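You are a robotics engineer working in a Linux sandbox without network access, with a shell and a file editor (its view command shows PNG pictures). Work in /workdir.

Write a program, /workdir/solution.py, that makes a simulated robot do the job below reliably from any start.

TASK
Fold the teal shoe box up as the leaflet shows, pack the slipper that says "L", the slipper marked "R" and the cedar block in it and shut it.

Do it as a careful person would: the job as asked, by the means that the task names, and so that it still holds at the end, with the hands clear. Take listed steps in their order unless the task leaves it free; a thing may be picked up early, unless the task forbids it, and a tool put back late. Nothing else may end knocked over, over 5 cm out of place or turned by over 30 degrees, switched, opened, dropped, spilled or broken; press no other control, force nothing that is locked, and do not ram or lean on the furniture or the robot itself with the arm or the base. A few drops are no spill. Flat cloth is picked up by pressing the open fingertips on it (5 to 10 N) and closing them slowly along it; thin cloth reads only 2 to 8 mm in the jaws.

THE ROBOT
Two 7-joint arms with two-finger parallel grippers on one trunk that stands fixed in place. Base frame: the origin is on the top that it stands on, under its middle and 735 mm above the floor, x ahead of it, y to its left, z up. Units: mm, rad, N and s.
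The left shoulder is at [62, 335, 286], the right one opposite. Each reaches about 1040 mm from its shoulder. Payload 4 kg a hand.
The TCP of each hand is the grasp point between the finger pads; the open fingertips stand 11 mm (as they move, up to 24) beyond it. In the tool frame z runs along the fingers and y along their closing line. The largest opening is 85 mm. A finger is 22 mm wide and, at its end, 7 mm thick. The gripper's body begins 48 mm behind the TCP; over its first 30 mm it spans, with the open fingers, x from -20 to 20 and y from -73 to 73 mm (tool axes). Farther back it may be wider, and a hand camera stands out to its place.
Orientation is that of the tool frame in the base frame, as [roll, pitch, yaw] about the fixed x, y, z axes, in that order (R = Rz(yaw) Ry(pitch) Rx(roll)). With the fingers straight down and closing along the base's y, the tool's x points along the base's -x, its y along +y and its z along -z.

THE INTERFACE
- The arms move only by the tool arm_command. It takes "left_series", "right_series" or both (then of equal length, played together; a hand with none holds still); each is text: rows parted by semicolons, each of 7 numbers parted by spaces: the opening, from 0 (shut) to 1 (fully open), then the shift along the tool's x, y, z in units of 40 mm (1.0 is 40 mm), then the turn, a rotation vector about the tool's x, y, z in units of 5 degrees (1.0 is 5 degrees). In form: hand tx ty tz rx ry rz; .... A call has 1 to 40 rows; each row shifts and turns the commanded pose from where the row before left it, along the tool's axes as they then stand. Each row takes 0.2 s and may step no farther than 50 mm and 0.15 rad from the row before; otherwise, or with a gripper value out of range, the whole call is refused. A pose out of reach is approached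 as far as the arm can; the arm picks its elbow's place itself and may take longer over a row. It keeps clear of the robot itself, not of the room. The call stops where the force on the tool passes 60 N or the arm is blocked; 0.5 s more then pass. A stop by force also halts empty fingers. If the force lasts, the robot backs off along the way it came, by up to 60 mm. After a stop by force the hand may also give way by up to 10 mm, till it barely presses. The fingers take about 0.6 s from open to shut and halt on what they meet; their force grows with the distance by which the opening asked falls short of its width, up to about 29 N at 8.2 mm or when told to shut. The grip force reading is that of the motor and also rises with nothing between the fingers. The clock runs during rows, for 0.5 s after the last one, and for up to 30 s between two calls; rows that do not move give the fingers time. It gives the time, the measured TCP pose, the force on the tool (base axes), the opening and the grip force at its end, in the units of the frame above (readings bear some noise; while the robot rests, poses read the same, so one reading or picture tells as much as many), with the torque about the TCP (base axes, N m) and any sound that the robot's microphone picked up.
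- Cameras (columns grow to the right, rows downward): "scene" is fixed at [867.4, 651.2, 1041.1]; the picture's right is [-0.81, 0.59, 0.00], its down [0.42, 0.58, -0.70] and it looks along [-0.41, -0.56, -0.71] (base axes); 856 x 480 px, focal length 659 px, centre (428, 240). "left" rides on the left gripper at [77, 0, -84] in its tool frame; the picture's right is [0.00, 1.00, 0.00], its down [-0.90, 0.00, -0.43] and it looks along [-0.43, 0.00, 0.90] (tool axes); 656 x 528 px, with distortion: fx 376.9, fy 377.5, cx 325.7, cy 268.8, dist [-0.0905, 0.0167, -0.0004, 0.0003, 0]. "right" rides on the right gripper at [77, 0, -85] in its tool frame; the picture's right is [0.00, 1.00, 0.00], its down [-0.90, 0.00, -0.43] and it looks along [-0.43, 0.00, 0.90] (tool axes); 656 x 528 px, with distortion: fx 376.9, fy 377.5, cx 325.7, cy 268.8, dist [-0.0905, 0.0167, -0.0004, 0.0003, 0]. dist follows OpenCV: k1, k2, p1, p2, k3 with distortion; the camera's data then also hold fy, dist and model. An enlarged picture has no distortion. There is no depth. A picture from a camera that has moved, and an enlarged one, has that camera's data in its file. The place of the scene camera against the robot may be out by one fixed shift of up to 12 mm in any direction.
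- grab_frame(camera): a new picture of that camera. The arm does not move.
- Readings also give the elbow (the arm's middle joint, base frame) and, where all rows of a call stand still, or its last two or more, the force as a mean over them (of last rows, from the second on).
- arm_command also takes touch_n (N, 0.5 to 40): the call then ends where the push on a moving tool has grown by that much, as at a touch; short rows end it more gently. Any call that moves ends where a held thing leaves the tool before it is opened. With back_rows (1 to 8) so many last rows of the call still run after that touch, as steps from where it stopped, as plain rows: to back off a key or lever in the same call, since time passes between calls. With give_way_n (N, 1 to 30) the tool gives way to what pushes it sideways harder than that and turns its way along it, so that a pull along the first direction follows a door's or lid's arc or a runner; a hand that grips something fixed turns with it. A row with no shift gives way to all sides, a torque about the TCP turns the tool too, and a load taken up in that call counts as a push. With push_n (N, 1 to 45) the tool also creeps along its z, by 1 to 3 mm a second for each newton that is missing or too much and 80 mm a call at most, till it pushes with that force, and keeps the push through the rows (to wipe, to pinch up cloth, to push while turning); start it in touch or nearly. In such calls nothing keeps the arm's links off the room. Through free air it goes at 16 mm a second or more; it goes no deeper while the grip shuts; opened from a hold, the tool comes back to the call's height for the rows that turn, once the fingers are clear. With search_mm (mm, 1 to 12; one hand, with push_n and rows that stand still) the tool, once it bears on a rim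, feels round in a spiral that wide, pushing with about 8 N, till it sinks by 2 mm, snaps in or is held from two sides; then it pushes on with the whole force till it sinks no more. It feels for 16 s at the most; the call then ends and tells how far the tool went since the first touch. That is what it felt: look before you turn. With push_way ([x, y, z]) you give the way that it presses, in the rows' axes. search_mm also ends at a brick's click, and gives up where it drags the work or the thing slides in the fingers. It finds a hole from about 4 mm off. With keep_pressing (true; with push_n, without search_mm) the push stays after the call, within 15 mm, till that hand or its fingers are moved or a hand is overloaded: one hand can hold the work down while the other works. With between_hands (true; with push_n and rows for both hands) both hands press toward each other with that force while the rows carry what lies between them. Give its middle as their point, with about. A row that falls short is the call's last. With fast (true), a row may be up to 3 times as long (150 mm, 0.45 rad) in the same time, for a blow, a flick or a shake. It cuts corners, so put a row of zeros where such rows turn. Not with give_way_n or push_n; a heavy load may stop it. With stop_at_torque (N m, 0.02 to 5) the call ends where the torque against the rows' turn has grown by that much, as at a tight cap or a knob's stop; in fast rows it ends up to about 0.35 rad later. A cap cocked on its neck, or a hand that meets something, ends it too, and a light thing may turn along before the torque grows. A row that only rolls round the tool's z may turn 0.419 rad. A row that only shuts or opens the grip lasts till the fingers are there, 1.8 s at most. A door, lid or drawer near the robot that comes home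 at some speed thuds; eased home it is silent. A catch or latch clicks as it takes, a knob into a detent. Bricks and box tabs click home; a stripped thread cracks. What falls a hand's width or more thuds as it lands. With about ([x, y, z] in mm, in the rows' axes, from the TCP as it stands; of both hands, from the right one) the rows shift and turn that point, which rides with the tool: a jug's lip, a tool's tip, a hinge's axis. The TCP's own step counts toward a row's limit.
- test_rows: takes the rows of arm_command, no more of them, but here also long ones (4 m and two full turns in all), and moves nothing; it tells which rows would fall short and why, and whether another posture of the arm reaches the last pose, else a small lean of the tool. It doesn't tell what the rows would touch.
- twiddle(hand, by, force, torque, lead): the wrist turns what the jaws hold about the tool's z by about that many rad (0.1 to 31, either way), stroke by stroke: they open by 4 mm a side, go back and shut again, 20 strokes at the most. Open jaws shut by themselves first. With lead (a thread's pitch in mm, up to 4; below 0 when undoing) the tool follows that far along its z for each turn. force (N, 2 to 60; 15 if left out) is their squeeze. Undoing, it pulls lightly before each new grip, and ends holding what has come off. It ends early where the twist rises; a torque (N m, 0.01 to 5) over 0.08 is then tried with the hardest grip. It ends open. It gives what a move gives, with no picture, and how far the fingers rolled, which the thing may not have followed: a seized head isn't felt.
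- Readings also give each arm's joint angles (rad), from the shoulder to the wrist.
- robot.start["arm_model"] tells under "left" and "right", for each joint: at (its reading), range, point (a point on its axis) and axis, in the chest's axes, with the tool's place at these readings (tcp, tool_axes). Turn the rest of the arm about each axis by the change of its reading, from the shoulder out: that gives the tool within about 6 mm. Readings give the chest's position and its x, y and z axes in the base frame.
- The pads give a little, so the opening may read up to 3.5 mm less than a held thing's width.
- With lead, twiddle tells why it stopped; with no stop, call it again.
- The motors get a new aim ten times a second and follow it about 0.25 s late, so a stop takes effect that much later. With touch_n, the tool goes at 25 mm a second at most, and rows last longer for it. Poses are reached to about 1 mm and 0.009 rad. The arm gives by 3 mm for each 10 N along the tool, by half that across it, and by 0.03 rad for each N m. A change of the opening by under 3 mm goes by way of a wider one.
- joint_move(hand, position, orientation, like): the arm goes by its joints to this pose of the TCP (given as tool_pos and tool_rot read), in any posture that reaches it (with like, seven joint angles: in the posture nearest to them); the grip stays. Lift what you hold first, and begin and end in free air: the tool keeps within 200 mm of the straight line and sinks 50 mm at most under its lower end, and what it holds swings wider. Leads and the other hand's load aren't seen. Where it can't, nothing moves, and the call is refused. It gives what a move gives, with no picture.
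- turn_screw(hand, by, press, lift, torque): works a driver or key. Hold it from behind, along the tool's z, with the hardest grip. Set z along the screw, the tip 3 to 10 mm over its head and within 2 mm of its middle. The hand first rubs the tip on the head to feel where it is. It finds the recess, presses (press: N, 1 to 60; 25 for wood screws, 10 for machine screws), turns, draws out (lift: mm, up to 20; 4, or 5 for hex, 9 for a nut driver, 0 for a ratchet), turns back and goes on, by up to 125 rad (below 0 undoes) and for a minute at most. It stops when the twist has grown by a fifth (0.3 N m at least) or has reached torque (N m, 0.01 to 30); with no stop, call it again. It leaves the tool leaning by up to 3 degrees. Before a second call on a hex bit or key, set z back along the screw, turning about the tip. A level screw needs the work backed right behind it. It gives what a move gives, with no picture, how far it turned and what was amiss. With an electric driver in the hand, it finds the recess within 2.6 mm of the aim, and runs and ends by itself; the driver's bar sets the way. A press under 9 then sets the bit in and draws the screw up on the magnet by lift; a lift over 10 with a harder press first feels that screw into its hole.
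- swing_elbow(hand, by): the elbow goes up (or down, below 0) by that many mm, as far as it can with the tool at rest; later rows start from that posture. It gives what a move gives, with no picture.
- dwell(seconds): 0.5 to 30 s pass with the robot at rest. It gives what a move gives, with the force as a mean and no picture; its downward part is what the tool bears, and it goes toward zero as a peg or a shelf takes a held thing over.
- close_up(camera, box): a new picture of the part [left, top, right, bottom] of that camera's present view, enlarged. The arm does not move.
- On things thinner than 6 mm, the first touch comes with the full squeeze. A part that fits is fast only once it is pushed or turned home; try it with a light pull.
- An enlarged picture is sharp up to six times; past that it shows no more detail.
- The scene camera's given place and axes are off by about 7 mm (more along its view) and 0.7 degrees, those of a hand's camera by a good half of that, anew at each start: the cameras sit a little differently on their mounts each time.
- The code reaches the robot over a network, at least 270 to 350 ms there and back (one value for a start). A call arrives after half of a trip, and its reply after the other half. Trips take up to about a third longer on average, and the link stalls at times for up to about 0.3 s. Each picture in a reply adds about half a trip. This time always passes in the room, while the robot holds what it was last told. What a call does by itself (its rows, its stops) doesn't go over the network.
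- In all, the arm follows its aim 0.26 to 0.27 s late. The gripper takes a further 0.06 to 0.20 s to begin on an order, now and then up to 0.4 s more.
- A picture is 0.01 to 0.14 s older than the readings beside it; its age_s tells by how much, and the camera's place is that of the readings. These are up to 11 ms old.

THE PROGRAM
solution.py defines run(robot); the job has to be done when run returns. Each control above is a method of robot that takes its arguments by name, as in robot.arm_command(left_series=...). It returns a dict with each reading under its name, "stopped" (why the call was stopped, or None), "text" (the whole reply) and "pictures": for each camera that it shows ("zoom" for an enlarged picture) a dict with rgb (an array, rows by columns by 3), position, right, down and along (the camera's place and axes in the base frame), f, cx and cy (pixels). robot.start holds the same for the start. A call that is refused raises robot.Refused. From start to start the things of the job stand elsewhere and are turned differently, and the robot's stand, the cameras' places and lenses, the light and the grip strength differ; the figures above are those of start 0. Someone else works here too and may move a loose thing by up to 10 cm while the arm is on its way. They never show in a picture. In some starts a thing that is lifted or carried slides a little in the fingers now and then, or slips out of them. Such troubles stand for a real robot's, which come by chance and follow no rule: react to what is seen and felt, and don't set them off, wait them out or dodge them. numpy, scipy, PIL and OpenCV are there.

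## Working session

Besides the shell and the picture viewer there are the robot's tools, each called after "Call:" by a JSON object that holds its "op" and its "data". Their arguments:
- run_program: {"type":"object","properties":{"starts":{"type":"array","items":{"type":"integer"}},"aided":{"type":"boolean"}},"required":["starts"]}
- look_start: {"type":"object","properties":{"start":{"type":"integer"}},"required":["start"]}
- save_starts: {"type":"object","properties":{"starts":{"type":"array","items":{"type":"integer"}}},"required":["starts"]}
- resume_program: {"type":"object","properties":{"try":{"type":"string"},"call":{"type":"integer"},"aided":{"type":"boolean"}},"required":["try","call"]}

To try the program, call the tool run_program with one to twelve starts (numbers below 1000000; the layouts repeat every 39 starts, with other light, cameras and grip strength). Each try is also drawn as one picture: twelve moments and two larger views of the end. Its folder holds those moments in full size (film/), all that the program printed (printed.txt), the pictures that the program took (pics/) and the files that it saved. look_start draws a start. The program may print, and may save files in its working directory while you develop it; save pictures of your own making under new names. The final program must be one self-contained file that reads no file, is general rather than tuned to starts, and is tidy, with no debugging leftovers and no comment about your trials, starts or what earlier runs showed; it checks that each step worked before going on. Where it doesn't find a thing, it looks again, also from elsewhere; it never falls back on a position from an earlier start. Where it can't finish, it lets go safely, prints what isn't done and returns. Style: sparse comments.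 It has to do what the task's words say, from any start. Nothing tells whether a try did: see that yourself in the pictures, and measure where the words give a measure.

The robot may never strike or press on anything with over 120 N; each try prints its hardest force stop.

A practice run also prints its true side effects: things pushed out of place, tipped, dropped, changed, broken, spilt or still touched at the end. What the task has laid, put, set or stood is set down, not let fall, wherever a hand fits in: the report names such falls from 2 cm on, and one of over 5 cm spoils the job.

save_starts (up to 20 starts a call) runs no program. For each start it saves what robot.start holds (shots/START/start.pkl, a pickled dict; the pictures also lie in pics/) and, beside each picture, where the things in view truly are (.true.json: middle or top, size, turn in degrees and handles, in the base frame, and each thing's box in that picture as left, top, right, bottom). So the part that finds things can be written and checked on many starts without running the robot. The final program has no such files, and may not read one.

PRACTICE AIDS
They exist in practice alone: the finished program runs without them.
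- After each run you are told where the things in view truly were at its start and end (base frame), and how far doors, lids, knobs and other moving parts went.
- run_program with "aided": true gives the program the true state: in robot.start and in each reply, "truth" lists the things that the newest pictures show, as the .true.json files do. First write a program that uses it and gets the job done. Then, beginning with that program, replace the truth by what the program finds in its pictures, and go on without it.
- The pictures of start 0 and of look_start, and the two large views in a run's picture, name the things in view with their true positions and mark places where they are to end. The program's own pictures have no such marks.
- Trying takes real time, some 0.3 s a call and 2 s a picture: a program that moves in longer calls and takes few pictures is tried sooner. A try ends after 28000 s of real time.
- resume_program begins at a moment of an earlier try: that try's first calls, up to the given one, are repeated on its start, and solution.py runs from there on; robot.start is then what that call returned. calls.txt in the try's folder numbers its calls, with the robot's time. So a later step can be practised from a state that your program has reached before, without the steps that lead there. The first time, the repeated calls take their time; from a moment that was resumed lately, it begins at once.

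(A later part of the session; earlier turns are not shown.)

```bash
cd /workdir && cat src/f_bench.py src/h_main.py
```

```text
# ---------------------------------------------------------------- the bench

THINGS = {'slipper L': SLIPPER, 'slipper R': SLIPPER, 'cedar block': BLOCK}
BOARD = 8.0


def looks(target, distance, bearings, leans):
    """Poses that put the target in the open part of the hand's picture."""
    sight = vec(77, 0, -85) + distance * vec(-sin(18), 0, cos(18))
    attitudes = {(side, lean): attitude(side, lean, side) for side in bearings for lean in leans}
    return Role({key: [[Pose(target - R @ sight, R, STROKE)]] for key, R in attitudes.items()})


def front_pinches(ys, low=34, gap=50):
    poses = {(y, camera): tip_at(vec(HALF_DEPTH, y, low), attitude(camera), gap) for y in ys for camera in (90, -90)}
    return Role({key: [[raised(pose, 150)], [pose]] for key, pose in poses.items()})


def oblong(x0, x1, y):
    return at_height(mirrored([(x1, y), (x0, y)]), 0)


class Bench:
    """What is known of the box, the things and the table, and the moves that all steps share."""

    def __init__(self, robot):
        self.rig = Rig(robot)
        self.eyes, self.planner = Eyes(self.rig), Planner(self.rig)
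        self.box, self.angles, self.fixed, self.views = None, {}, set(), []
        self.things, self.packed, self.board, self.edge = {}, {}, None, None

    def faces(self, angles=(), place=None):
        return (place or self.box)(outlines({**self.angles, **dict(angles)}))

    def fix(self, angles):
        self.angles.update(angles)
        self.fixed.update(angles)

    def card(self):
        return scatter(outlines(self.angles))

    def obstacles(self):
        points = [scatter(place(THINGS[name].faces)) for name, place in self.things.items()]
        points += [self.box(self.card())] if self.box else []
        return np.vstack([FIXTURES] + [np.c_[p, np.full(len(p), 8)] for p in points])

    def off_board(self, points):
        place, half = self.board
        return (np.abs(place.local(np.array(points))[:, :2]) - half).max(1).min()

    # Moving

    def enter(self, variants, place, hands=HANDS, busy=False, clear=False):
        obstacles = self.obstacles() if clear else FIXTURES
        if busy:
            obstacles = np.vstack([obstacles, self.rig.balls(other(hands[0]))])
        merit, choices = self.planner.cast(variants, place, obstacles, hands)
        self.planner.enter(choices if merit > -0.1 else None, place, self.obstacles(), busy)
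        return choices

    def stage(self, variants):
        """Brings the hands over the box and makes sure that it still stands where it did."""
        for _ in range(3):
            choices, before = self.enter(variants, self.box), self.box
            if self.in_place([self.eyes.view(choice.hand, self.box.c) for choice in choices]):
                return choices
            self.inspect()
            if self.box.apart(before) < 8:
                break
        return self.enter(variants, self.box)

    def do(self, choices, stroke, step=30, swing=0.13):
        stopped = self.rig.play({choice.hand: self.box(choice.strokes[stroke]) for choice in choices}, step, swing)
        if stopped:
            raise Failed(stopped)

    def lower(self, choices, stroke=1, above_all=HEIGHT + 15):
        """Runs a stroke that ends among things, feeling its way for the last part."""
        rig = self.rig
        paths = {c.hand: densify([rig.aim[c.hand]] + self.box(c.strokes[stroke]), 12, 0.1) for c in choices}
        free = min(sum(tip_of(pose)[2] > above_all for pose in path[:-1]) for path in paths.values())
        if free > 1:
            rig.play({hand: path[:free][::-3][::-1] for hand, path in paths.items()})
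        stopped = rig.play({hand: path[free:] for hand, path in paths.items()}, touch_n=8)
        if stopped and any(np.linalg.norm(rig.pose[hand].p - path[-1].p) > 5 for hand, path in paths.items()):
            raise Failed('a hand met something on its way down')

    def pinch(self, *hands):
        if self.rig.grip(0, *hands) < 1.2:
            raise Failed('the fingers missed the card')

    def release(self, hand, gap=45, height=150):
        self.rig.grip(gap, hand)
        self.rig.move(hand, raised(self.rig.aim[hand], height))

    def withdraw(self):
        """Sets down what the hands hold, lets go and takes them out of the work."""
        rig = self.rig
        for hand in HANDS:
            if rig.aim[hand].gap == 0 and rig.pose[hand].gap > 15:
                rig.move(hand, raised(rig.aim[hand], 4), touch_n=3, carrying=True)
            if rig.pose[hand].gap > 1:
                rig.grip(min(STROKE, rig.pose[hand].gap + 20), hand)
            out = drawn_back(rig.aim[hand], 50 if rig.tip(hand)[2] < 250 else 0)
            rig.move(hand, out, above(out, 170), step=20)

    def shift(self, places):
        """Slides the box through these places, by its front wall."""
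        choice, = self.stage([[self.hauling(places)]])
        path = [place(moved(choice.strokes[1][0], gap=0)) for place in places]
        self.lower([choice])
        self.pinch(choice.hand)
        self.rig.move(choice.hand, *path, step=20, swing=0.08, carrying=True)
        self.box = places[-1]
        self.release(choice.hand, 36)
        self.inspect()

    def hauling(self, places):
        role = front_pinches((35, -35), *((52, 36) if self.packed else (34, 50)))
        return Role({key: strokes + [[self.box.local(place(strokes[1][0])) for place in places]]
                     for key, strokes in role.items()})

    def feels_table(self, x):
        card = self.box(self.card())
        bare = [vec(x, y, 0) for y in sorted(range(-600, 600, 50), key=abs)]
        bare = [point for point in bare if min(cdist([point[:2]], card[:, :2]).min(), self.off_board([point])) > 45]
        role = Role({(point[1], camera): [[tip_at(point + EZ * z, attitude(camera))] for z in (120, 15, -5)]
                     for point in bare for camera in (90, -90)})
        if self.planner.cast([[role]], WORLD)[0] < 0:
            return False
        choice, = self.enter([[role]], WORLD)
        over, near, below = sum(choice.strokes, [])
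        self.rig.move(choice.hand, near)
        touched = self.rig.move(choice.hand, below, touch_n=5) or self.rig.force[choice.hand][2] > 5
        self.rig.move(choice.hand, over)
        return bool(touched)

    def feel_edge(self):
        """Feels how far ahead the table reaches, as far as that matters."""
        sure = int(self.box.c[0]) + 27
        x = next(filter(self.feels_table, range(440, sure, -26)), sure)
        for stride in (13, 6) * (x < 400):
            x += stride * self.feels_table(x + stride)
        self.edge = x - 7

    # Looking

    def look(self, hands, target, distance, bearings=range(0, 360, 45)):
        choice, = self.enter([[looks(target, distance, bearings, (0, 15, 30))]], WORLD, hands, clear=True)
        return self.eyes.view(choice.hand, target)

    def roam(self, hints):
        """Views from above: of the hinted points first, then of the whole table."""
        for target in [*hints, *(vec(280, y, 0) for y in (300, -300, 0, 550))]:
            try:
                yield self.look(HANDS, target, 420)
            except Failed:
                continue

    def find_blank(self):
        first = [self.eyes.view(camera, vec(300, self.rig.pose[camera].p[1], 0)) for camera in HANDS]
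        first.append(self.eyes.view('scene', vec(300, 0, 0)))
        for view in itertools.chain([None], self.roam([])):
            first += [view] if view else []
            (score, place), = spot(first, BLANK, 1, 8)
            if score > 0.3:
                break
        else:
            raise Failed('the blank is not to be seen')
        self.planner.widen(place.c[None], 450)
        views, middle = [], np.maximum(place(vec(-50, 0, 0)), (240, -np.inf, 0))
        for hand in HANDS:
            side = bearing(middle - self.rig.arm[hand].shoulder)
            for way in (-90, 90):
                views.append(self.look([hand], middle, 470, [side + way * k for k in (1, 0.7, 1.3, 0.4, 1.6)]))
        self.box, share = self.eyes.calibrate(views, spot(views, BLANK, 1, 8)[0][1])
        if share < 0.6:
            raise Failed('the blank does not look as the leaflet shows it')
        return first + views

    def sightings(self, view, shape, plane=TABLE, size=(450, 900)):
        """The places of all things of that shape that are plain to see in the view."""
        roughs = [rough for score, rough in spot([view], shape, 3, 3, plane, size) if score > 0.5]
        fits = [pinpoint([view], shape, self.grounded(rough) if plane is TABLE else rough) for rough in roughs]
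        return [place for place, share in fits if share > 0.55]

    def grounded(self, place):
        on_board = self.board is None or self.off_board([place.c]) < 0
        return place(Place(0, 0, 0, 2 * CARD if self.holds(place) else BOARD * on_board))

    def find_things(self, glimpses=()):
        """Finds the things that are not packed yet; of two slippers, the L has the lesser letter."""
        glimpses = glimpses or [self.eyes.view('scene', self.box.c)]
        rough = sorted((hit for view in glimpses for shape in (SLIPPER, BLOCK) for hit in spot([view], shape, 1, 5)),
                       key=lambda hit: -hit[0])
        hints = []
        for point in [place.c for place in self.things.values()] + [place.c for score, place in rough if score > 0.5]:
            hints += [point] * all(np.linalg.norm(point - hint) > 120 for hint in hints)
        wanted, found = [name for name in THINGS if name not in self.packed], {}
        for view in self.roam(hints):
            for shape in (SLIPPER, BLOCK):
                for place in self.sightings(view, shape):
                    letter = place(np.array([(x, y, 5) for x in range(-68, -40) for y in range(-10, 11)]))
                    known = found.setdefault(shape.colour, [])
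                    if not self.holds(place) and all(np.linalg.norm(place.c - seen.c) > 30 for _, seen in known):
                        known.append((np.mean(view.sample(view.light, letter) > 0.6), place))
            names = {colour: [name for name in wanted if THINGS[name].colour == colour] for colour in ('black', 'cedar')}
            if all(len(found.get(colour, [])) >= len(names[colour]) for colour in names):
                self.things = {name: place for colour in found
                               for name, (_, place) in zip(names[colour], sorted(found[colour], key=lambda hit: hit[0]))}
                return
        raise Failed('not all things to be packed are to be seen')

    def find_stray(self, name):
        """Finds a thing that has fallen: onto the table, into the box, or across the top of a side wall."""
        shape, source = THINGS[name], self.things[name].c
        others = {**self.things, **{packed: self.box(place) for packed, place in self.packed.items()}}
        others = [(THINGS[known].colour, place(THINGS[known].faces)) for known, place in others.items() if known != name]
        wall = self.box(Place(0, np.sign(self.box.local(source)[1]) * EAR_CREASE, 90, HEIGHT + 2))
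        views = [self.look(HANDS, wall.c, 360, [wall.angle + b for b in bearings])
                 for bearings in ((0, -20, 20), (-90, -60, -120, 90), (180, 200, 160))]
        views += itertools.islice(self.roam([source]), 1)
        for view, (colour, faces) in itertools.product(views, others):
            view.without(cv2.dilate(view.draw(faces), disc(9)) & view.masks[colour], 3)
        planes = [wall(Place(0, 0, 0, 0, slope)) for slope in range(-70, 71, 10) if shape is SLIPPER]
        planes += [self.box(Place(0, 0, 0, height)) for height in (15, 30)]
        roughs = [(spot(views, shape, 1, 3, plane, (150, 150))[0][1], 5) for plane in planes]
        roughs += [(self.grounded(rough), 3) for view in views
                   for _, rough in spot([view], shape, 1, 3, Place(*view.target[:2], 0), (200, 280))]
        roughs.sort(key=lambda hit: -support(views, shape.colour, hit[0](shape.faces)))
        fits = [pinpoint(views, shape, *hit) for hit in roughs[:4]]
        place, share = max(fits, key=lambda found: support(views, shape.colour, found[0](shape.faces)))
        if share < 0.4:
            raise Failed(f'the {name} is not to be seen')
        self.things[name] = place

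    def holds(self, place):
        x, y, _ = np.abs(self.box.local(place.c))
        return self.angles.get('back', 0) > 80 and x < HALF_DEPTH and y < HALF_WIDTH

    def survey(self):
        self.find_things(self.find_blank())
        points = np.vstack([scatter(place(THINGS[name].faces)) for name, place in self.things.items()])
        middle, size, angle = cv2.minAreaRect(np.float32(points[:, :2]))
        self.board = Place(*middle, angle), 0.62 * vec(*size)
        self.planner.widen(points, 115)

    def refined(self, views, place):
        names = [name for name in self.angles if name not in self.fixed]

        def model(values):
            return self.faces(zip(names, values[3:]), Place(*values[:3]))

        guess = vec(*place.c[:2], place.angle, *(self.angles[name] for name in names))
        values, share = fit(views, 'teal', model, guess, vec(8, 8, 3, *[4] * len(names)))
        return Place(*values[:3]), dict(zip(names, values[3:])), share

    def in_place(self, views):
        place, _, share = self.refined(views, self.box)
        return share > 0.5 and place.apart(self.box) < 12

    def contents(self, colour):
        """The area (mm²) of that colour seen within the box's rim at the last inspection."""
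        rim = [self.box(oblong(-68, 68, 98) + HEIGHT * EZ)]
        return np.mean([(view.draw(rim) & view.open & view.masks[colour]).sum() * view.grain ** 2 for view in self.views])

    def sought(self, views):
        """The place near the known one where the box best covers what shows its colour."""
        def worth(values):
            return support(views, 'teal', Place(*values)(faces))

        faces, found = outlines(self.angles), []
        for twist in (0, -35, 35):
            values = vec(*self.box.c[:2], self.box.angle + twist)
            for size in (40, 40, 40, 20, 20, 10, 10, 5, 5):
                values = max((values + size * vec(x, y, a / 3) for x, y, a in itertools.product((0, -1, 1), repeat=3)), key=worth)
            found.append(values)
        return Place(*max(found, key=worth))

    def inspect(self, doubts=()):
        """Looks at the box from both sides; of each doubt's sets of crease angles (the expected one first) it takes the likeliest."""
        tall = self.angles.get('back', 0) > 60
        target, leans = (vec(-40, 0, 110), (25, 15, 5)) if tall else (vec(0, 0, 20), (12, 4))
        for attempt in range(3):
            bearings = ((65, 80, 50, 35, 100) if tall else (105, 90, 120, 45, 20))[attempt:]
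            self.enter([[looks(target, 435, [s * b for b in bearings], leans) for s in SIDES]], self.box, clear=True)
            views = [self.eyes.view(hand, self.box(target)) for hand in HANDS]
            for lost in (False, True):
                place = self.sought(views + [self.eyes.view('scene', self.box.c)]) if lost else self.box
                for options in list(doubts) * 2:
                    worth = [support(views, 'teal', self.faces(option, place)) for option in options]
                    self.angles.update(options[0 if worth[0] > max(worth) - 150 else np.argmax(worth)])
                place, angles, share = self.refined(views, place)
                if share > 0.7 - 0.1 * attempt:
                    self.box, self.views = place, views
                    self.angles.update(angles)
                    return
        raise Failed('the box does not look as it should')


# ---------------------------------------------------------------- the job

def places_for(bench, step):
    """Places with room for the step, well spread, the handiest first."""
    def remoteness(values):
        x, y, angle = values
        return np.linalg.norm(vec(x - (315 if bench.fixed else 345), y / 3, 2 * angle)) + 3 * max(0, x + 50 - bench.edge)

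    card, given = bench.card(), []
    grid = sorted(itertools.product(range(285, 406, 10), range(-330, 200, 15), range(-30, 31, 5)), key=remoteness)
    for margin, values in itertools.product((10, 3, -8), grid):
        place = Place(*values)
        if all(place.apart(earlier) > 24 for earlier in given) and step.room(place, card) >= margin:
            given.append(place)
            yield place


def make_room(bench, steps):
    """Slides the box, if need be, to a place that suits the first of the steps and as many after it as may be."""
    now, card = steps[0].merit(bench.box), bench.card()
    if now >= FAIR:
        return
    best, way = (now + 0.03, 0), None
    for place in itertools.islice(places_for(bench, steps[0]), 60):
        score = (min(steps[0].merit(place), GOOD), 0)
        if score[0] == GOOD:
            score = (GOOD, len(list(itertools.takewhile(lambda step: step.merit(place) >= FAIR + 0.03, steps[1:]))))
        if score > best:
            vias = (place, Place(*place.c[:2], bench.box.angle), Place(*bench.box.c[:2], place.angle))
            ways = [[a.toward(b, t) for a, b in ((bench.box, via), (via, place)) if a is not b for t in (0.25, 0.5, 0.75, 1)]
                    for via in vias]
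            ways.sort(key=lambda way: -min(15, *(bench.off_board(stop(card[card[:, 2] < 45])) for stop in way)))
            if bench.planner.cast([[bench.hauling(ways[0])]], bench.box)[0] > 0:
                best, way = score, ways[0]
        if best == (GOOD, len(steps) - 1):
            break
    if way:
        bench.shift(way)


def carry_out(bench, steps, movable=True):
    """Works the steps off the list, each till it is seen to be done."""
    while steps:
        step = steps[0]
        while not step.done():
            if step.tried == step.tries:
                raise Failed(f'{step.tries} attempts have failed')
            try:
                if movable:
                    make_room(bench, steps)
                step.act()
            except Failed as trouble:
                print(f'{step.name}: {trouble}')
                bench.withdraw()
            step.tried += 1
            step.review()
        steps.remove(step)


def run(robot):
    bench = Bench(robot)
    front = [Turn(bench), FrontWall(bench)]
    tray = [BackEars(bench), *(FrontEar(bench, s) for s in SIDES), InnerWalls(bench),
            *(OuterWall(bench, s) for s in SIDES), Walls(bench)]
    lid = [*(Pack(bench, name) for name in THINGS), Flap(bench), Shut(bench)]
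    try:
        bench.survey()
        carry_out(bench, front, movable=False)
        bench.feel_edge()
        carry_out(bench, tray)
        bench.fix({'back': 86, **rolled(*SIDES)})
        bench.inspect()
        carry_out(bench, lid)
        print('The box is folded, packed and shut.')
    except (Failed, robot.Refused) as trouble:
        left = dict.fromkeys(step.name for step in front + tray + lid)
        print(f'Stopped, as {trouble}. Not done: {", ".join(left)}.')
        with suppress(robot.Refused):
            bench.withdraw()
```

```bash
cd /workdir && sed -n 1,400p src/g_steps.py
```

```text
# ---------------------------------------------------------------- the steps

FLAT_GROUND = scatter([oblong(-150, 150, 205), oblong(-85, 85, 275), oblong(-20, 20, 295), oblong(-365, -150, 165)])
CREASED_GROUND = scatter([oblong(-80, 80, 186), oblong(-20, 20, 208), oblong(-365, -80, 165)])
GENTLY = 7.5
BACK_CREASE, HINGE = vec(-HALF_DEPTH, 0, CARD / 2), vec(-80, 0, 74.3)


def face(point, out, flip=0, lean=0):
    """Shut fingers that stand beyond the point, at the bearing out, and touch it with their flat side."""
    return tip_at(point + turn(EZ, out) @ EX * 11 + EZ * 6.5 * abs(sin(lean)), attitude(out + flip, lean, 0))


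def edge_arc(crease, length, angles, lap, bite=3):
    """Where fingers go that follow a panel's edge, biting into it and reaching below it by lap."""
    return [(crease + (length - bite) * cos(a) + 1.5 * sin(a), length * sin(a) - lap) for a in angles]


def back_arc(crease, radius, angles):
    """Where fingers go that push on a panel's outer side."""
    return [(crease + radius * cos(a) + 1.5 * sin(a), 1.5 + radius * sin(a) - 1.5 * cos(a)) for a in angles]


def lid_axes(rise):
    """Along the lid and out of its inner side, when it has risen so far from lying behind the box."""
    return vec(-cos(rise), 0, sin(rise)), vec(sin(rise), 0, cos(rise))


def holding_down(x, y):
    poses = {(camera, lean): tip_at(vec(x, y + np.sign(y) * abs(lean), 9 + 11 * abs(sin(lean))), attitude(camera, lean, camera))
             for lean in (0, 15, -15, 28, -28) for camera in range(0, 360, 45 if lean else 90)}
    return Role({key: [[raised(pose, 150)], [pose]] for key, pose in poses.items()})


def either(name, angles):
    return [{name: angle} for angle in angles]


def rolled(*sides):
    return {(name, s): 90 for name in ('outer', 'top', 'inner', 'front ear', 'back ear') for s in sides}


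def side_doubts(s, outers, bends, reversed_too=False):
    """The bend of a side wall's double crease gathers in one of its two lines."""
    return [{('outer', s): outer, ('top', s): top, ('inner', s): bend - top}
            for outer in outers for bend in bends for top in (0.9 * bend, 0.1 * bend, -35)[:2 + reversed_too]]


class Step:
    """A part of the job. Its phases list the roles it needs, ground is the room it takes, rests must be over the table."""
    name, rests, ground, tries = '', oblong(30, 30, 0), FLAT_GROUND, 4

    def __init__(self, bench, side=0):
        self.bench, self.rig, self.side, self.tried = bench, bench.rig, side, 0

    def angle(self, name):
        return self.bench.angles.get(name, 0)

    def room(self, place, card):
        bench, ground = self.bench, place(self.ground)
        solid = place(np.vstack([self.ground[self.ground[:, 0] > -140], card[card[:, 2] > 20]]))
        return min(bench.edge - place(self.rests)[:, 0].max(), bench.off_board(ground),
                   clearance(np.c_[solid, np.full(len(solid), 10)], FIXTURES),
                   ground[:, 1].min() - bench.planner.span[0], bench.planner.span[1] - ground[:, 1].max())

    def merit(self, place):
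        room = self.room(place, self.bench.card())
        merit = 1 if room >= 0 else room / 100
        for variants in self.needs(place):
            if merit > -0.2:
                merit = min(merit, self.bench.planner.cast(variants, place)[0])
        return merit

    def needs(self, place):
        return self.phases

    def doubts(self):
        return []

    def review(self):
        self.bench.inspect(self.doubts())


class Turn(Step):
    """Turns the flat blank till its front wall points ahead: one hand pushes an edge round, the other brakes it."""
    name, tries, MIDDLE = 'turning the blank', 8, vec(-75, 0, 0)
    EDGES = (-69, -235, 180), (-320, 93, 90), (104, -175, -90), (69, 220, 0)

    def roles(self, by, x, y, out):
        def strokes(flip):
            touch = face(lever, s * out, flip)
            arc = [Place(*self.MIDDLE[:2], a)(touch) for a in (*np.linspace(-3 * s, by, 12), by - 2 * s)]
            return [[raised(arc[0], 150)], [raised(arc[0], 5)], arc, [raised(arc[-1], 150)]]

        s = np.sign(by)
        lever = vec(x, s * y, -0.5) - self.MIDDLE
        return [Role({flip: strokes(flip) for flip in (0, 180)}), holding_down(*(self.MIDDLE + lever / 5)[:2])]

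    def act(self):
        bench = self.bench
        for most in (60, 45, 30, 15):
            variants = [self.roles(np.clip(wrap(-bench.box.angle), -most, most), *edge) for edge in self.EDGES]
            if bench.planner.cast(variants, bench.box)[0] >= FAIR:
                break
        worker, holder = bench.stage(variants)
        bench.lower([worker, holder], above_all=45)
        self.rig.push(holder.hand, -EZ, 8, keep=True)
        bench.do([worker], 2, 10)
        bench.do([worker], 3)
        bench.do([holder], 0)

    def review(self):
        self.bench.find_blank()

    def done(self):
        return abs(wrap(self.bench.box.angle)) < (20 if self.tried else 60)


class FrontWall(Step):
    name = 'front wall'

    @cached_property
    def phases(self):
        def prying(s):
            def at(y, points, flip):
                return [face(vec(x, s * y, z), 0, flip) for x, z in points]

            return Role({flip: [
                at(-30, [(154, 150)], flip), at(-30, [(154, 6)], flip), at(-30, [(156, 38), (156, 6)], flip),
                at(-30, edge_arc(74, 73, (62, 72, 82, 65), 13, 0) + [(132, 45)], flip)
                + at(45, [(136, 40)] + edge_arc(74, 73, (45, 60, 75), 13, 0) + back_arc(74, 60, (90, 110, 130)), flip),
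                at(45, back_arc(74, 52, (145, 155, 165, 172)), flip),
                at(45, back_arc(74, 52, (150, 120, 95, 70)) + [(100, 150)], flip)] for flip in (0, 180)})

        return [[[prying(s), holding_down(-30, -62 * s)] for s in SIDES]]

    def act(self):
        bench, rig = self.bench, self.rig
        worker, holder = bench.stage(self.phases[0])
        bench.lower([worker, holder], above_all=45)
        rig.push(holder.hand, -EZ, 30, keep=True)
        if self.angle('front') < 13:
            self.pry(worker.hand, 0, 40, 0.5 if self.tried % 2 else 2.5, 12)
            bench.do([worker], 2, 12)
        self.pry(worker.hand, np.clip(self.angle('front'), 15, 52), 56, 13, 5)
        bench.do([worker], 3, 7)
        bench.do([worker], 4, 4)
        rig.move(worker.hand, moved(rig.aim[worker.hand], -EZ * np.clip(rig.tip(worker.hand)[2] - 11.5, 0, 10)), step=2)
        bench.do([worker], 5, 20)
        rig.move(holder.hand, raised(rig.aim[holder.hand], 150))

    def pry(self, hand, start, end, lap, newtons):
        """Presses against the wall's edge and lifts it by friction."""
        def edge(angle):
            return HEIGHT * (out * (cos(angle) - 1) + EZ * sin(angle))

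        rig, out = self.rig, self.bench.box.R[:, 0]
        rig.move(hand, raised(moved(rig.aim[hand], edge(start)), edge(start)[2] - lap), step=4)
        rig.push(hand, -out, newtons)
        rig.push(hand, -out, newtons, [moved(rig.aim[hand], edge(a) - edge(start)) for a in np.arange(start, end, 1.5)])

    def doubts(self):
        return [either('front', range(0, 100, 8))] + [either(('front ear', s), range(-60, 20, 10)) for s in SIDES]

    def done(self):
        return self.angle('front') > 87 - 2 * self.tried


class Paired(Step):
    """A step for both sides at once, whose forces cancel; for one side alone the other hand holds the box."""

    @cached_property
    def phases(self):
        return [[[self.role(s) for s in SIDES]]]

    def act(self):
        bench = self.bench
        left = [s for s in SIDES if not self.side_done(s)]
        choices = bench.stage(self.phases[0] if left[1:] else [[self.role(left[0]), front_pinches([-35 * left[0]], 14)]])
        workers, holders = choices[:len(left)], choices[len(left):]
        for holder in holders:
            bench.lower([holder])
            bench.pinch(holder.hand)
        bench.lower(workers, above_all=45)
        for stroke, step in enumerate(self.speeds, 2):
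            bench.do(workers, stroke, step)
        for holder in holders:
            bench.release(holder.hand)

    def done(self):
        return all(self.side_done(s) for s in SIDES)


class BackEars(Paired):
    name, speeds = 'back ears', (3, 15, 5, 7, 25)

    def role(self, s):
        strokes = [[(184, 150)], [(184, 5)],
                   [(184, -2), (171, -2)] + edge_arc(101, 70, (8, 16, 24, 32, 38), 1.5, 0), [(179, 30), (179, 1)],
                   [(171, 1)] + edge_arc(102, 70, (18, 26, 34, 42), 11, 0),
                   back_arc(105, 46, (68, 90, 115, 135, 150, 165, 172)), back_arc(105, 46, (150, 120, 85)) + [(125, 150)]]
        return Role({lean: [[face(vec(-104, s * y, z), 90 * s, 0, lean) for y, z in stroke] for stroke in strokes]
                     for lean in (0, 12, 22)})

    def doubts(self):
        return [either(('back ear', s), range(88, -1, -11)) for s in SIDES]

    def side_done(self, s):
        return self.angle(('back ear', s)) > 70


class FrontEar(Step):
    name = 'front ears'

    @cached_property
    def phases(self):
        s = self.side

        def on(camera, angles, z=28):
            return [tip_at(vec(HALF_DEPTH, EAR_CREASE * s, z) + 45 * vec(-sin(a), s * cos(a), 0)
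                           + vec(cos(a), s * sin(a), 0) * (1.5 + 12 * (abs(cos(a)) + abs(sin(a)))), attitude(camera))
                    for a in angles]

        sweeping = Role({camera: [on(camera, [-80], 150), on(camera, [-80]), on(camera, (-55, -30, 0, 30, 60, 90, 120, 145, 168)),
                                  on(camera, (145, 115, 80)) + on(camera, [80], 150)] for camera in (90 * s, 0, 180)})
        return [[[sweeping, front_pinches([-70 * s], 11)]]]

    def act(self):
        bench = self.bench
        worker, holder = bench.stage(self.phases[0])
        bench.lower([worker, holder])
        bench.pinch(holder.hand)
        if bench.edge - self.rig.tip(holder.hand)[0] > 15:
            self.rig.push(holder.hand, -EZ, 20, keep=True)
        bench.do([worker], 2, 10)
        bench.do([worker], 3, 20)
        bench.release(holder.hand, 50)

    def doubts(self):
        return [either(('front ear', self.side), (87, 60, 45, 30, 15, 0, -20, -40))]

    def done(self):
        return self.angle(('front ear', self.side)) > 72


class InnerWalls(Paired):
    name, rests, speeds = 'inner side walls', oblong(20, 20, 280), (4, 3, 15, 6, 10, 20)

    def role(self, s):
        rising = [(HALF_WIDTH + 76.5 * cos(outer) + 75.5 * cos(outer + bend), 76.5 * sin(outer) + 75.5 * sin(outer + bend) - 9.5)
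                  for outer, bend in ((0, 25), (8, 33), (13, 42), (14, 55), (12, 70), (5, 85))]
        strokes = [[(270, 150)], [(270, 5)], [(269, -2), (257, -2)], edge_arc(186, 74, range(0, 43, 7), 1.5),
                   [(257, 36), (265, 15), (265, 2)], [(256, 2)] + rising,
                   edge_arc(184, 54, (110, 130, 145, 160, 172), 0), [(140, 30), (165, 55), (200, 60), (200, 150)]]
        return Role({flip: [[face(vec(0, s * y, z), 90 * s, flip) for y, z in stroke] for stroke in strokes] for flip in (0, 180)})

    def doubts(self):
        return [side_doubts(s, [0], range(90, -1, -10)) for s in SIDES]

    def side_done(self, s):
        return self.angle(('top', s)) + self.angle(('inner', s)) > 72


class OuterWall(Step):
    """Bends an outer side wall up just so far that a finger fits under it."""
    name, ground, bent = 'outer side walls', CREASED_GROUND, False

    @cached_property
    def phases(self):
        s = self.side

        def strokes(camera):
            def at(a, gap=0):
                R = attitude(camera, -a / 4, 90 * s)
                return Pose(vec(0, s * (HALF_WIDTH + 74.5 * cos(a)), 1.5 + HEIGHT * sin(a)) - R[:, 2] * 66, R, gap)

            return [[raised(at(0, 60), 160)], [at(0, 60)], [at(a) for a in range(0, 45, 11)], [at(30), at(16)],
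                    [raised(at(16, 60), 160)]]

        return [[[Role({camera: strokes(camera) for camera in (0, 180)}), holding_down(-10, -25 * s)]]]

    def act(self):
        bench, rig = self.bench, self.rig
        worker, holder = bench.stage(self.phases[0])
        bench.lower([worker, holder])
        rig.push(holder.hand, -EZ, 20, keep=True)
        bench.pinch(worker.hand)
        bench.do([worker], 2, 6)
        bench.pinch(worker.hand)
        self.bent, bench.angles['outer', self.side] = True, 15
        bench.do([worker], 3, 10)
        rig.grip(60, worker.hand)
        bench.do([worker], 4)
        bench.do([holder], 0)

    def doubts(self):
        return [side_doubts(self.side, [15] if self.bent else [0, 8], (80, 90, 68))]

    def done(self):
        return self.bent


def on_side(s, y, z, tilt, gap, lean=15):
    """A hand astride a side wall, placed by the tip of its outer finger."""
    R = attitude(0, tilt, 90 * s) @ turn(EY, -lean)
    return tip_at(vec(0, s * y, z), R, gap, (0, np.sign(R[1, 1] * s) * gap / 2, 0))


class Walls(Step):
    """Raises the back wall by its ears, then rolls each side wall over the ears till its tabs click home."""
    name, rests, ground, tries = 'back and side walls', oblong(-18, -18, 60), CREASED_GROUND, 6

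    @staticmethod
    def lifting(s, stops):
        """Each swing goes a little too far and comes back, so that one grip alone can hold the wall."""
        def strokes(camera, lean):
            found = []
            for start, end in zip(stops, stops[1:]):
                R = attitude(camera, min(lean, 64 - end / 3) + start - end, 0)
                grasp = Pose(BACK_CREASE + turn(EY, start) @ vec(-42, EAR_CREASE * s, 48) - 10 * R[:, 2], R, 0)
                found += [[moved(grasp, gap=24 if found else 40)],
                          [swung(grasp, BACK_CREASE, a - start) for a in (*np.linspace(start, min(end + 5, stops[-1]), 6), end)]]
            return [[raised(found[0][0], 190)]] + found

        return Role({way: strokes(*way) for way in ((0, 20), (0, 13), (0, 28), (180, 36), (180, 44), (180, 52))}, [hand_at(s)])

    def raising(self):
        start, sides = self.angle('back'), sorted(SIDES, key=lambda s: self.angle(('outer', s)))
        if start > 35:
            return [[self.lifting(sides[0], (start, 91))]]
        return [[self.lifting(s, np.linspace(start, 91, 4)) for s in sides]]

    @staticmethod
    def rolling(s, start=0):
        def strokes(ahead):
            def at(y, z, tilt, gap, lean=ahead):
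                return on_side(s, y, z, tilt, gap, lean)

            arc = [(108 + 65 * cos(a) + 2 * sin(a), 65 * sin(a) - 4 + a / 18 + ahead / 8, 41) for a in np.linspace(max(20, start), 90, 8)]
            y, z, _ = arc[0]
            return [[at(y + 56, 140, 30, 85)], [at(y + 52, z + 51, 33, 85), at(y + 22, z - 13, 40, 85)],
                    [at(y + 5, z - 13, 40, 85)] + [at(*values, 85) for values in arc],
                    [at(110, 66, 40, 77), at(110, 64, 38, 70), at(110, 62, 36, 62), at(110, 62, 35, 56)]
                    + [at(110, 54, 25, 54), at(110, 45, 12, 52), at(110, 36, 0, 50, 12), at(115, 23, -8, 48, 15)],
                    [at(115 - 5 * t, 23 - 6 * t, 8 * t - 8, 48 - 42 * t, 15) for t in np.linspace(0, 1, 13)] + [at(105, 17, 0, 0, 15)]]

        return Role({ahead: strokes(ahead) for ahead in (0, 10, 18)}, [hand_at(s)])

    @cached_property
    def phases(self):
        return [self.raising(), [[self.rolling(1)]], [[self.rolling(-1)]]]

    def room(self, place, card):
        """The lid must not lie under the robot's feet, which would hold it down."""
        return min(super().room(place, card), cdist(place(card)[:, :2], FEET).min() - FOOT_RADIUS + 6)

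    def loose(self):
        return [s for s in SIDES if ('outer', s) not in self.bench.fixed]

    def standing(self):
        return [s for s in SIDES if self.angle(('outer', s)) > 80 and self.angle(('top', s)) + self.angle(('inner', s)) > 165]

    def act(self):
        bench, rig, standing = self.bench, self.rig, self.standing()
        if standing:
            sides = [s for s in standing if s in self.loose()] or standing
            s = sides[self.tried % len(sides)]
            holder, = bench.stage([[Role({0: [[on_side(s, 123, z, 0, 36)] for z in (160, 24)]}, [hand_at(s)])]])
            bench.lower([holder])
        else:
            s = -self.raise_back()
            self.roll(s)
        self.seat(s, 4 if standing[1:] else 2)
        if not standing[1:]:
            rig.push(hand_at(s), -EZ, 15, keep=True)
            if not standing:
                self.leave_ear(hand_at(-s))
            heard = rig.clicks
            self.roll(-s)
            self.seat(-s, heard + 2)
        rig.grip(40, *HANDS)
        rig.play({hand: [above(rig.aim[hand], 170)] for hand in HANDS})

    def raise_back(self):
        """Between swings the hands take turns to grip anew; returns the side on which the wall is left held up."""
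        bench, rig = self.bench, self.rig
        holder, *helpers = choices = bench.stage(self.raising())
        bench.lower(choices, above_all=HEIGHT + 35)
        bench.pinch(*(choice.hand for choice in choices))
        bench.do(choices, 2, 30, 0.06)
        for stroke in range(3, len(holder.strokes), 2):
            for choice in choices:
                rig.grip(24, choice.hand)
                bench.do([choice], stroke)
                bench.pinch(choice.hand)
            bench.do(choices, stroke + 1, 30, 0.06)
        for helper in helpers:
            self.leave_ear(helper.hand)
        rig.push(holder.hand, -EZ, 15, keep=True)
        bench.angles['back'] = 88
```

```bash
cd /workdir && sed -n 400,800p src/g_steps.py
```

```text
        bench.angles['back'] = 88
        return SIDES[HANDS.index(holder.hand)]

    def back_is_up(self, hand):
        """Ears that turn in the fingers leave the wall low and draw the box forward."""
        bench = self.bench
        view = bench.eyes.view(hand, bench.box.c)
        worth = [view.support('teal', [face + 0.85 * lag * bench.box.R[:, 0] for face in bench.faces({'back': 88 - lag})])
                 for lag in (0, 25, 50, 85)]
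        return worth[0] > max(worth) - 500

    def leave_ear(self, hand):
        self.rig.grip(35, hand)
        out = moved(drawn_back(self.rig.aim[hand], 65), 30 * EZ)
        self.rig.move(hand, out, above(out, 170))

    def roll(self, s):
        bench, rig, hand = self.bench, self.rig, hand_at(s)
        choice, = bench.enter([[self.rolling(s, self.angle(('outer', s)))]], bench.box, [hand], busy=True)
        if not self.standing() and not self.back_is_up(hand):
            raise Failed('the back wall has not come up')
        bench.lower([choice])
        for stroke, step in enumerate((6, 5, 3), 2):
            bench.do([choice], stroke, step, 0.07)
        if not 7 < rig.pose[hand].gap < 36:
            raise Failed('the side wall did not fold over the ears')
        bench.angles.update(rolled(s))

    def cinch(self, s):
        """The tabs drag on the bottom of the box; rocking the shut hand outward lifts them along."""
        def at(y, z, tilt, gap=0):
            return self.bench.box(on_side(s, y, z, tilt, gap))

        rig, hand = self.rig, hand_at(s)
        rock = [at(107, 18, -7), *(at(109 + 2 * t, 17, 15 * t - 7) for t in np.linspace(0, 1, 10))]
        rig.move(hand, *[at(105, 17, 0)] * 3, step=3)
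        for _ in range(4):
            if rig.pose[hand].gap > 11.5:
                rig.move(hand, *[at(111, 19, -7, rig.pose[hand].gap + 6)] * 2, *rock, *[at(105, 17, 0)] * 3, step=3, swing=0.07)

    def seat(self, s, clicks):
        """Bears on the wall with the palm while the fingers guide its tabs over their slots."""
        def at(z, gap):
            return self.bench.box(on_side(s, 105 + gap / 2, z, 0, gap))

        rig, hand = self.rig, hand_at(s)
        for low in (-4, 3, -5):
            self.cinch(s)
            rig.move(hand, *[at(18, 14)] * 2, *[at(16, 9)] * 3, step=3)
            rig.move(hand, *[at(low, 9)] * 2, step=2)
            for gap in (12.5, 9, 5, 14, 18):
                if rig.clicks < clicks:
                    rig.move(hand, *[at(low, gap)] * 3)
            if rig.clicks >= clicks:
                self.bench.fix(rolled(s))
                break
        rig.move(hand, at(-6, GENTLY), at(12, GENTLY), step=4)

    def doubts(self):
        sides = [[rolled(s)] + side_doubts(s, range(8, 90, 10), range(60, 160, 15), True) for s in self.loose()]
        return [either('back', range(85, 0, -6))] + lid_doubts(range(-12, 13, 6)) + sides

    def done(self):
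        return len(self.standing()) == 2 and self.angle('back') > 75 and (self.rig.clicks >= 4 or self.tried > 4)


def side_pinches(s):
    return Role({(x, camera): [[tip_at(vec(x, 105 * s, z), attitude(camera), 36)] for z in (160, 54)]
                 for x in (20, 45) for camera in (0, 180)}, [hand_at(s)])


def lid_doubts(lids=range(-75, 30, 6)):
    return [[{'lid': lid, 'flap': flap} for lid in lids for flap in (0, 30, 60)], either('flap', range(-10, 75, 7)),
            *(either(('wing', s), (0, -15, 15, 30, 45, 60)) for s in SIDES)]


class Pack(Step):
    """Lays a thing in the box: the slippers head to toe in two rows, the block on the heel of the one at the back."""
    rests, ground, tries = oblong(42, 42, 0), scatter([oblong(-100, 100, 165)]), 7

    def __init__(self, bench, name):
        super().__init__(bench)
        self.name, self.shape = name, THINGS[name]
        self.before, self.laid, self.astray = np.inf, None, False
        self.area = 3000 if self.shape is SLIPPER else 700

    def hold(self):
        """Where to grip, and the width there. A slipper is taken by its strap, unless that hangs down into the box."""
        if self.shape is BLOCK:
            return vec(0, 0, 4), 30
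        strap = self.bench.things[self.name](Place(34, 0, 0))
        return (vec(-20, 0, -3), 38) if self.bench.holds(strap) and strap.R[2, 0] < -0.3 else (vec(34, 0, 4), 61)

    def spots(self):
        """Where in the box the thing may lie, and how far the hand rolls to fit in beside it."""
        if not self.bench.packed:
            return [Place(-31, 0, a, 10) for a in (90, -90)], 18
        first = min(self.bench.packed.values(), key=lambda place: place.c[0])
        toe = np.sign(sin(first.angle))
        if self.shape is BLOCK:
            return [Place(-24, -42 * toe, a, 11) for a in (90, -90)], 12
        x, roll = (25, -14) if first.c[0] < 0 else (-31, 18)
        return [Place(x, 0, -90 * toe, 10)], roll

    def fitted(self, pose):
        """Within the box the hand rolls about its lower fingertip, to fit between the front and back walls."""
        box, local = self.bench.box, self.bench.box.local(pose)
        x, y, z = tip_of(local)
        spare = HALF_DEPTH - abs(local.R[0, 1]) * (pose.gap / 2 + 30) - abs(local.R[0, 0]) * 20
        if max(abs(x) - HALF_DEPTH, abs(y) - HALF_WIDTH, z - 35) > 0:
            return pose
        roll = np.clip(-0.8 * np.sign(x) * max(0, abs(x + 2) - spare), -15, 15)
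        rise = abs(sin(roll) * local.R[0, 1]) * pose.gap / 2
        return box(tip_at(vec(x, y, max(z, 5 + rise)), turn(EY, roll) @ local.R, pose.gap))

    def role(self, place):
        source, (spots, roll), (hold, width), role = self.bench.things[self.name], self.spots(), self.hold(), Role()
        for lean, camera, (k, goal) in itertools.product((0, 15, -15, 28, -28, 40, -40), (0, 180), enumerate(spots)):
            grasp, steeper = (tip_at(hold + 11 * vec(-sin(a), 0, abs(sin(a))), attitude(camera, a, 0), width)
                              for a in (lean, np.clip(lean, -28, 28)))
            R, level = turn(EY, roll) @ goal.R, turn(EY, 8) @ goal.R @ grasp.R
            pick = place.local(self.fitted(source(moved(grasp, gap=width + 24 - 8 * self.astray))))
            put = Pose(R @ steeper.p + goal.c, R @ steeper.R, 0)
            out, along = pick.p[:2]
            lifted = moved(pick, EZ * (58 if abs(along) > 240 else 100), 0)
            beside = tip_at(vec(max(out, 35), np.clip(along, -270, 270) if out > -10 else 270 * np.sign(along), 108), level)
            across = [tip_at(vec(8, y, 108), level) for y in (np.clip(along, -170, 170), put.p[1])]
            role[lean, camera, k] = [[drawn_back(pick, 150, STROKE)], [pick], [lifted], blend(lifted, beside, 2) + across,
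                                     [raised(put, 105), moved(put, -8 * EZ)], [drawn_back(put, 60), raised(drawn_back(put, 60), 170)]]
        return role

    def needs(self, place):
        return [[[self.role(place)]]]

    def act(self):
        bench, rig = self.bench, self.rig
        self.before, self.laid = min(self.before, bench.contents(self.shape.colour)), None
        choice = self.pick()
        hand, (lift, carry, put, leave) = choice.hand, bench.box(choice.strokes[2:])
        stopped = rig.move(hand, *lift, *carry, step=30, carrying=True)
        if not stopped and (self.tried > 1 or self.over_box(hand)):
            rig.move(hand, *put, step=10, touch_n=3, carrying=True)
        self.astray = rig.pose[hand].gap < 10
        if self.astray:
            raise Failed('it slipped out of the fingers')
        if stopped or rig.tip(hand)[2] > HEIGHT - 12:
            rig.move(hand, above(rig.aim[hand], 108), *([] if stopped else carry[::-1]), *lift, step=30, carrying=True)
            raise Failed(stopped or 'it does not go into the box')
        rig.grip(min(STROKE, rig.pose[hand].gap + 9), hand)
        rig.move(hand, *(moved(pose, gap=rig.aim[hand].gap) for pose in leave))
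        self.laid = self.spots()[0][choice.key[2]]

    def over_box(self, hand):
        view = self.bench.eyes.view(hand, self.bench.box.c)
        beside = view.without(view.masks['black'] | view.masks[self.shape.colour], 9).open > 0
        return (view.draw(self.bench.faces()) != view.masks['teal'])[beside].sum() <= 0.1 * beside.sum()

    def pick(self):
        bench, rig, shape = self.bench, self.rig, self.shape
        choice, = bench.enter(self.needs(bench.box)[0], bench.box)
        hand, known = choice.hand, bench.things[self.name]
        if not self.astray:
            seen = bench.sightings(bench.eyes.view(hand, known.c), shape, known, (150, 150))
            seen += [place(Place(0, 0, 180)) for place in seen if shape is BLOCK]
            if not seen or min(map(known.apart, seen)) > 40:
                raise Failed('it is not where it was')
            known = bench.things[self.name] = min(seen, key=known.apart)
            choice = choice._replace(strokes=self.role(bench.box)[choice.key][:3] + choice.strokes[3:])
        bench.lower([choice], above_all=120 if self.astray else 60)
        plain_to_see = self.tried < 3 and not bench.holds(known)
        if plain_to_see and bench.eyes.view(hand, known.c).support(shape.colour, known(shape.faces)) <= 0:
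            rig.move(hand, *bench.box(choice.strokes[0]))
            raise Failed('it is not between the fingers')
        if not -18 < rig.grip(0, hand) - self.hold()[1] < 12:
            raise Failed('the fingers missed it')
        return choice

    def review(self):
        bench = self.bench
        bench.inspect()
        within = bench.contents(self.shape.colour) > self.before + self.area
        try:
            if self.tried > 1 or not (self.laid and within):
                self.laid = self.seek()
        except Failed:
            if not within:
                raise
            self.laid = self.laid or self.spots()[0][0]
        if self.laid:
            bench.packed[self.name] = self.laid
            del bench.things[self.name]

    def seek(self):
        """Finds the thing anew; gives its place in the box if it was laid there out of the way of the wings and the flap."""
        bench = self.bench
        self.astray = self.astray or bool(self.laid)
        if not self.astray:
            with suppress(Failed):
                return bench.find_things()
        self.astray = True
        bench.find_stray(self.name)
        place = bench.things[self.name]
        points = bench.box.local(np.vstack(place(self.shape.faces)))
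        x, y, z = points[points[:, 2] > 12].T
        well_laid = self.laid and x.max() < 66 and np.abs(y).max() < 94
        if bench.holds(place) and z.max() < HEIGHT - 5 and (well_laid or self.tried > 3):
            return Place(*bench.box.local(place.c)[:2], place.angle - bench.box.angle)
        return None

    def done(self):
        return self.name in self.bench.packed


class LidStep(Step):
    rests, ground = oblong(50, 50, 0), scatter([oblong(-90, 90, 125)])

    @property
    def rise(self):
        return self.angle('back') + self.angle('lid')


class Flap(LidStep):
    """Bends the tuck flap over and leaves the lid standing upright."""
    name = 'tuck flap'

    def needs(self, place):
        rise, bend = self.rise, self.angle('flap')
        low, high = min(rise, 64), min(100 + max(0, 80 - rise) * (0.25 + 0.5 * self.tried), 120)
        over = 70 + 6 * self.tried if bend < 24 else 10 if bend > 46 else bend

        def bending(s):
            def at(rise, lean, camera, gap=0, far=58):
                R = attitude(camera, lean, 0)
                return Pose(HINGE + LID_DEPTH * lid_axes(rise)[0] + 40 * s * EY - far * R[:, 2], R, gap)

            def strokes(lean, camera):
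                def arc(a, b):
                    return [at(*values, camera) for values in np.linspace(a, b, 6)]

                grasp = at(rise - 0.12 * (90 - rise - bend + lean), lean, camera, STROKE)
                bent, upright = (low, over + low - 90), (high, high - 55)
                return [[drawn_back(grasp, 70)], [grasp], arc((rise, lean), bent), arc(bent, upright) + arc(upright, (88, 33)),
                        [at(88, 33, camera, 40, 120)]]

            along = max(rise + bend - 90, -15)
            return Role({(lean, camera): strokes(lean, camera) for lean in (along, max(along, 0)) for camera in (90 * s, -90 * s)})

        return [[[bending(s), side_pinches(-s)] for s in SIDES]]

    def act(self):
        bench = self.bench
        worker, holder = bench.stage(self.needs(bench.box)[0])
        bench.lower([holder])
        self.rig.grip(GENTLY, holder.hand)
        bench.do([worker], 1, 20)
        bench.pinch(worker.hand)
        bench.do([worker], 2, 20, 0.1)
        bench.do([worker], 3, 15, 0.1)
        self.rig.grip(40, worker.hand)
        bench.do([worker], 4)
        bench.angles.update({'lid': 0, 'flap': 33})
        bench.release(holder.hand, 36, 160)

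    def doubts(self):
        return lid_doubts()

    def done(self):
        return 74 < self.rise < 100 and 22 < self.angle('flap') < 48


class Shut(LidStep):
    """Steers the wings into the box, then the flap, and presses the lid home."""
    name, AJAR = 'shutting the lid', 135

    def steering(self, s, rise):
        def at(rise, bend, gap=0):
            along, inward = lid_axes(rise)
            wing = s * EY * cos(bend) + inward * sin(bend)
            z, x = -(along * cos(13) + wing * sin(13)), wing * cos(13) - along * sin(13)
            return Pose(HINGE + s * WING_CREASE * EY + 113 * along + 51 * wing - 12 * z, np.array([x, np.cross(z, x), z]).T, gap)

        bend = self.angle(('wing', s))
        grasp, end = at(rise, bend, 50), at(self.AJAR, 91)
        out = drawn_back(end, 30).p
        leave = [Pose(out + vec(0, s * y, z), turn(EY, a) @ end.R, 16) for y, z, a in ((0, 0, -6), (80, 10, -15), (80, 110, -45))]
        return Role({0: [[drawn_back(grasp, 50)], [grasp], [at(rise, a) for a in np.linspace(bend, 94, 6)],
                         [at(a, 94) for a in np.linspace(rise, self.AJAR, 8)] + [end], leave]})

    @staticmethod
    def tucking(s, ajar, flap):
        def strokes(lean, camera):
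            def at(rise, bend, far=40):
                along, inward = lid_axes(rise)
                point = HINGE + 25 * s * EY + along * (LID_DEPTH + far * cos(bend) + 1.5 * sin(bend))
                return tip_at(point + inward * (far * sin(bend) - 1.5 * cos(bend)), R, 60, (0, np.sign(R[0, 1]) * 30, 0))

            R = attitude(camera, lean, 0)
            end, top = at(164, 110, 34), tip_at(vec(42, 0, 160), attitude(camera))
            return [[raised(at(ajar, flap), 260)], [at(ajar, flap + 3)],
                    [at(*values) for values in np.linspace((ajar + 2, flap), (145, 118), 6)] + [at(152, 118), at(158, 118, 37), end],
                    [moved(end, vec(12, 0, 5), STROKE), moved(end, vec(20, 0, 75), STROKE), moved(top, gap=STROKE)] + [top] * 4
                    + [raised(top, 125)], [raised(top, 95)]]

        return Role({(lean, camera): strokes(lean, camera) for lean in (20, 12) for camera in (90 * s, -90 * s)})

    @staticmethod
    def backing(s):
        role = Role()
        for side, lean, camera in itertools.product((0, 20, -20, 32, -32), (-10, 0), (90, -90)):
            R = turn(EX, -side) @ attitude(camera, lean, 0)
            pose = tip_at(vec(-108, 25 * s + 20 * R[1, 2], 55), R)
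            role[side, lean, camera] = [[raised(pose, 220)], [pose], [moved(pose, 18 * EX)], [pose, raised(pose, 200)]]
        return role

    @staticmethod
    def firming(x, y, over):
        return Role({(lean, camera): [[tip_at(vec(x, y, z), attitude(camera, lean, bearing((x, y))))] for z in (170, over)]
                     for lean in (0, 8) for camera in (0, 90, -90)})

    def tucks(self, ajar=AJAR, flap=33):
        return [[self.tucking(s, ajar, flap), self.backing(s)] for s in SIDES]

    @cached_property
    def phases(self):
        return [[[self.steering(s, 85) for s in SIDES]], self.tucks()]

    def act(self):
        bench = self.bench
        if self.rise < 115:
            self.tuck(*self.steer())
        elif self.rise < 160:
            choices = bench.stage(self.tucks(min(self.rise, 145), min(self.angle('flap'), 50)))
            bench.do(choices, 1, 15)
            self.tuck(*choices)
        else:
            self.firm([self.firming(42, 0, 125)])
        self.firm([self.firming(0, 104 * s, 90) for s in SIDES])

    def steer(self):
        """Brings the wings between the side walls; then the hands change over, one by one, to tuck the flap."""
        bench, tucks = self.bench, self.phases[1]
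        wings = bench.stage([[self.steering(s, self.rise) for s in SIDES]])
        bench.do(wings, 1, 20)
        bench.pinch(*HANDS)
        bench.do(wings, 2, 15, 0.12)
        bench.do(wings, 3, 10, 0.06)
        bench.angles.update(self.state(self.AJAR, 33, 90))
        casts = [bench.planner.cast([roles], bench.box, hands=[wing.hand]) for roles, wing in zip(tucks, wings)]
        choices = max(casts, key=lambda cast: cast[0])[1]
        if not choices:
            raise Failed('the flap is out of reach')
        for choice in choices:
            self.rig.grip(16, choice.hand)
            bench.do([wing for wing in wings if wing.hand == choice.hand], 4)
            bench.planner.enter([choice], bench.box, bench.obstacles(), busy=True)
            bench.do([choice], 1, 15)
        return choices

    def tuck(self, tucker, backer):
        bench = self.bench
        bench.do([backer], 2, 8)
        bench.do([tucker], 2, 5)
        bench.do([tucker], 3, 15)
        self.press(tucker.hand, bench.box(tucker.strokes[4][0]))
        bench.angles.update(self.state(179, 88, 90))
        self.rig.move(tucker.hand, raised(self.rig.aim[tucker.hand], 200))
        bench.do([backer], 3)

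    def firm(self, roles):
        for choice in self.bench.enter([roles], self.bench.box):
            self.bench.do([choice], 1)
            self.press(choice.hand, self.rig.aim[choice.hand])
            self.bench.do([choice], 0)

    def press(self, hand, over):
        self.rig.move(hand, raised(over, HEIGHT - 1), step=4, touch_n=12)
        if self.rig.tip(hand)[2] > HEIGHT + 12:
            raise Failed('the lid does not go down')
        self.rig.push(hand, -EZ, 15)
        self.rig.move(hand, over)

    def state(self, rise, flap, wings):
        return {'lid': rise - self.angle('back'), 'flap': flap, ('wing', 1): wings, ('wing', -1): wings}

    def doubts(self):
        return [[self.state(rise, flap, wings) for rise in range(179, 40, -6) for flap in (88, 60, 33) for wings in (90, 45)],
                either('flap', range(88, 0, -12)), *(either(('wing', s), range(90, -1, -15)) for s in SIDES)]

    def done(self):
        return self.rise > 168 and min(self.angle(name) for name in ('flap', ('wing', 1), ('wing', -1))) > 75
```

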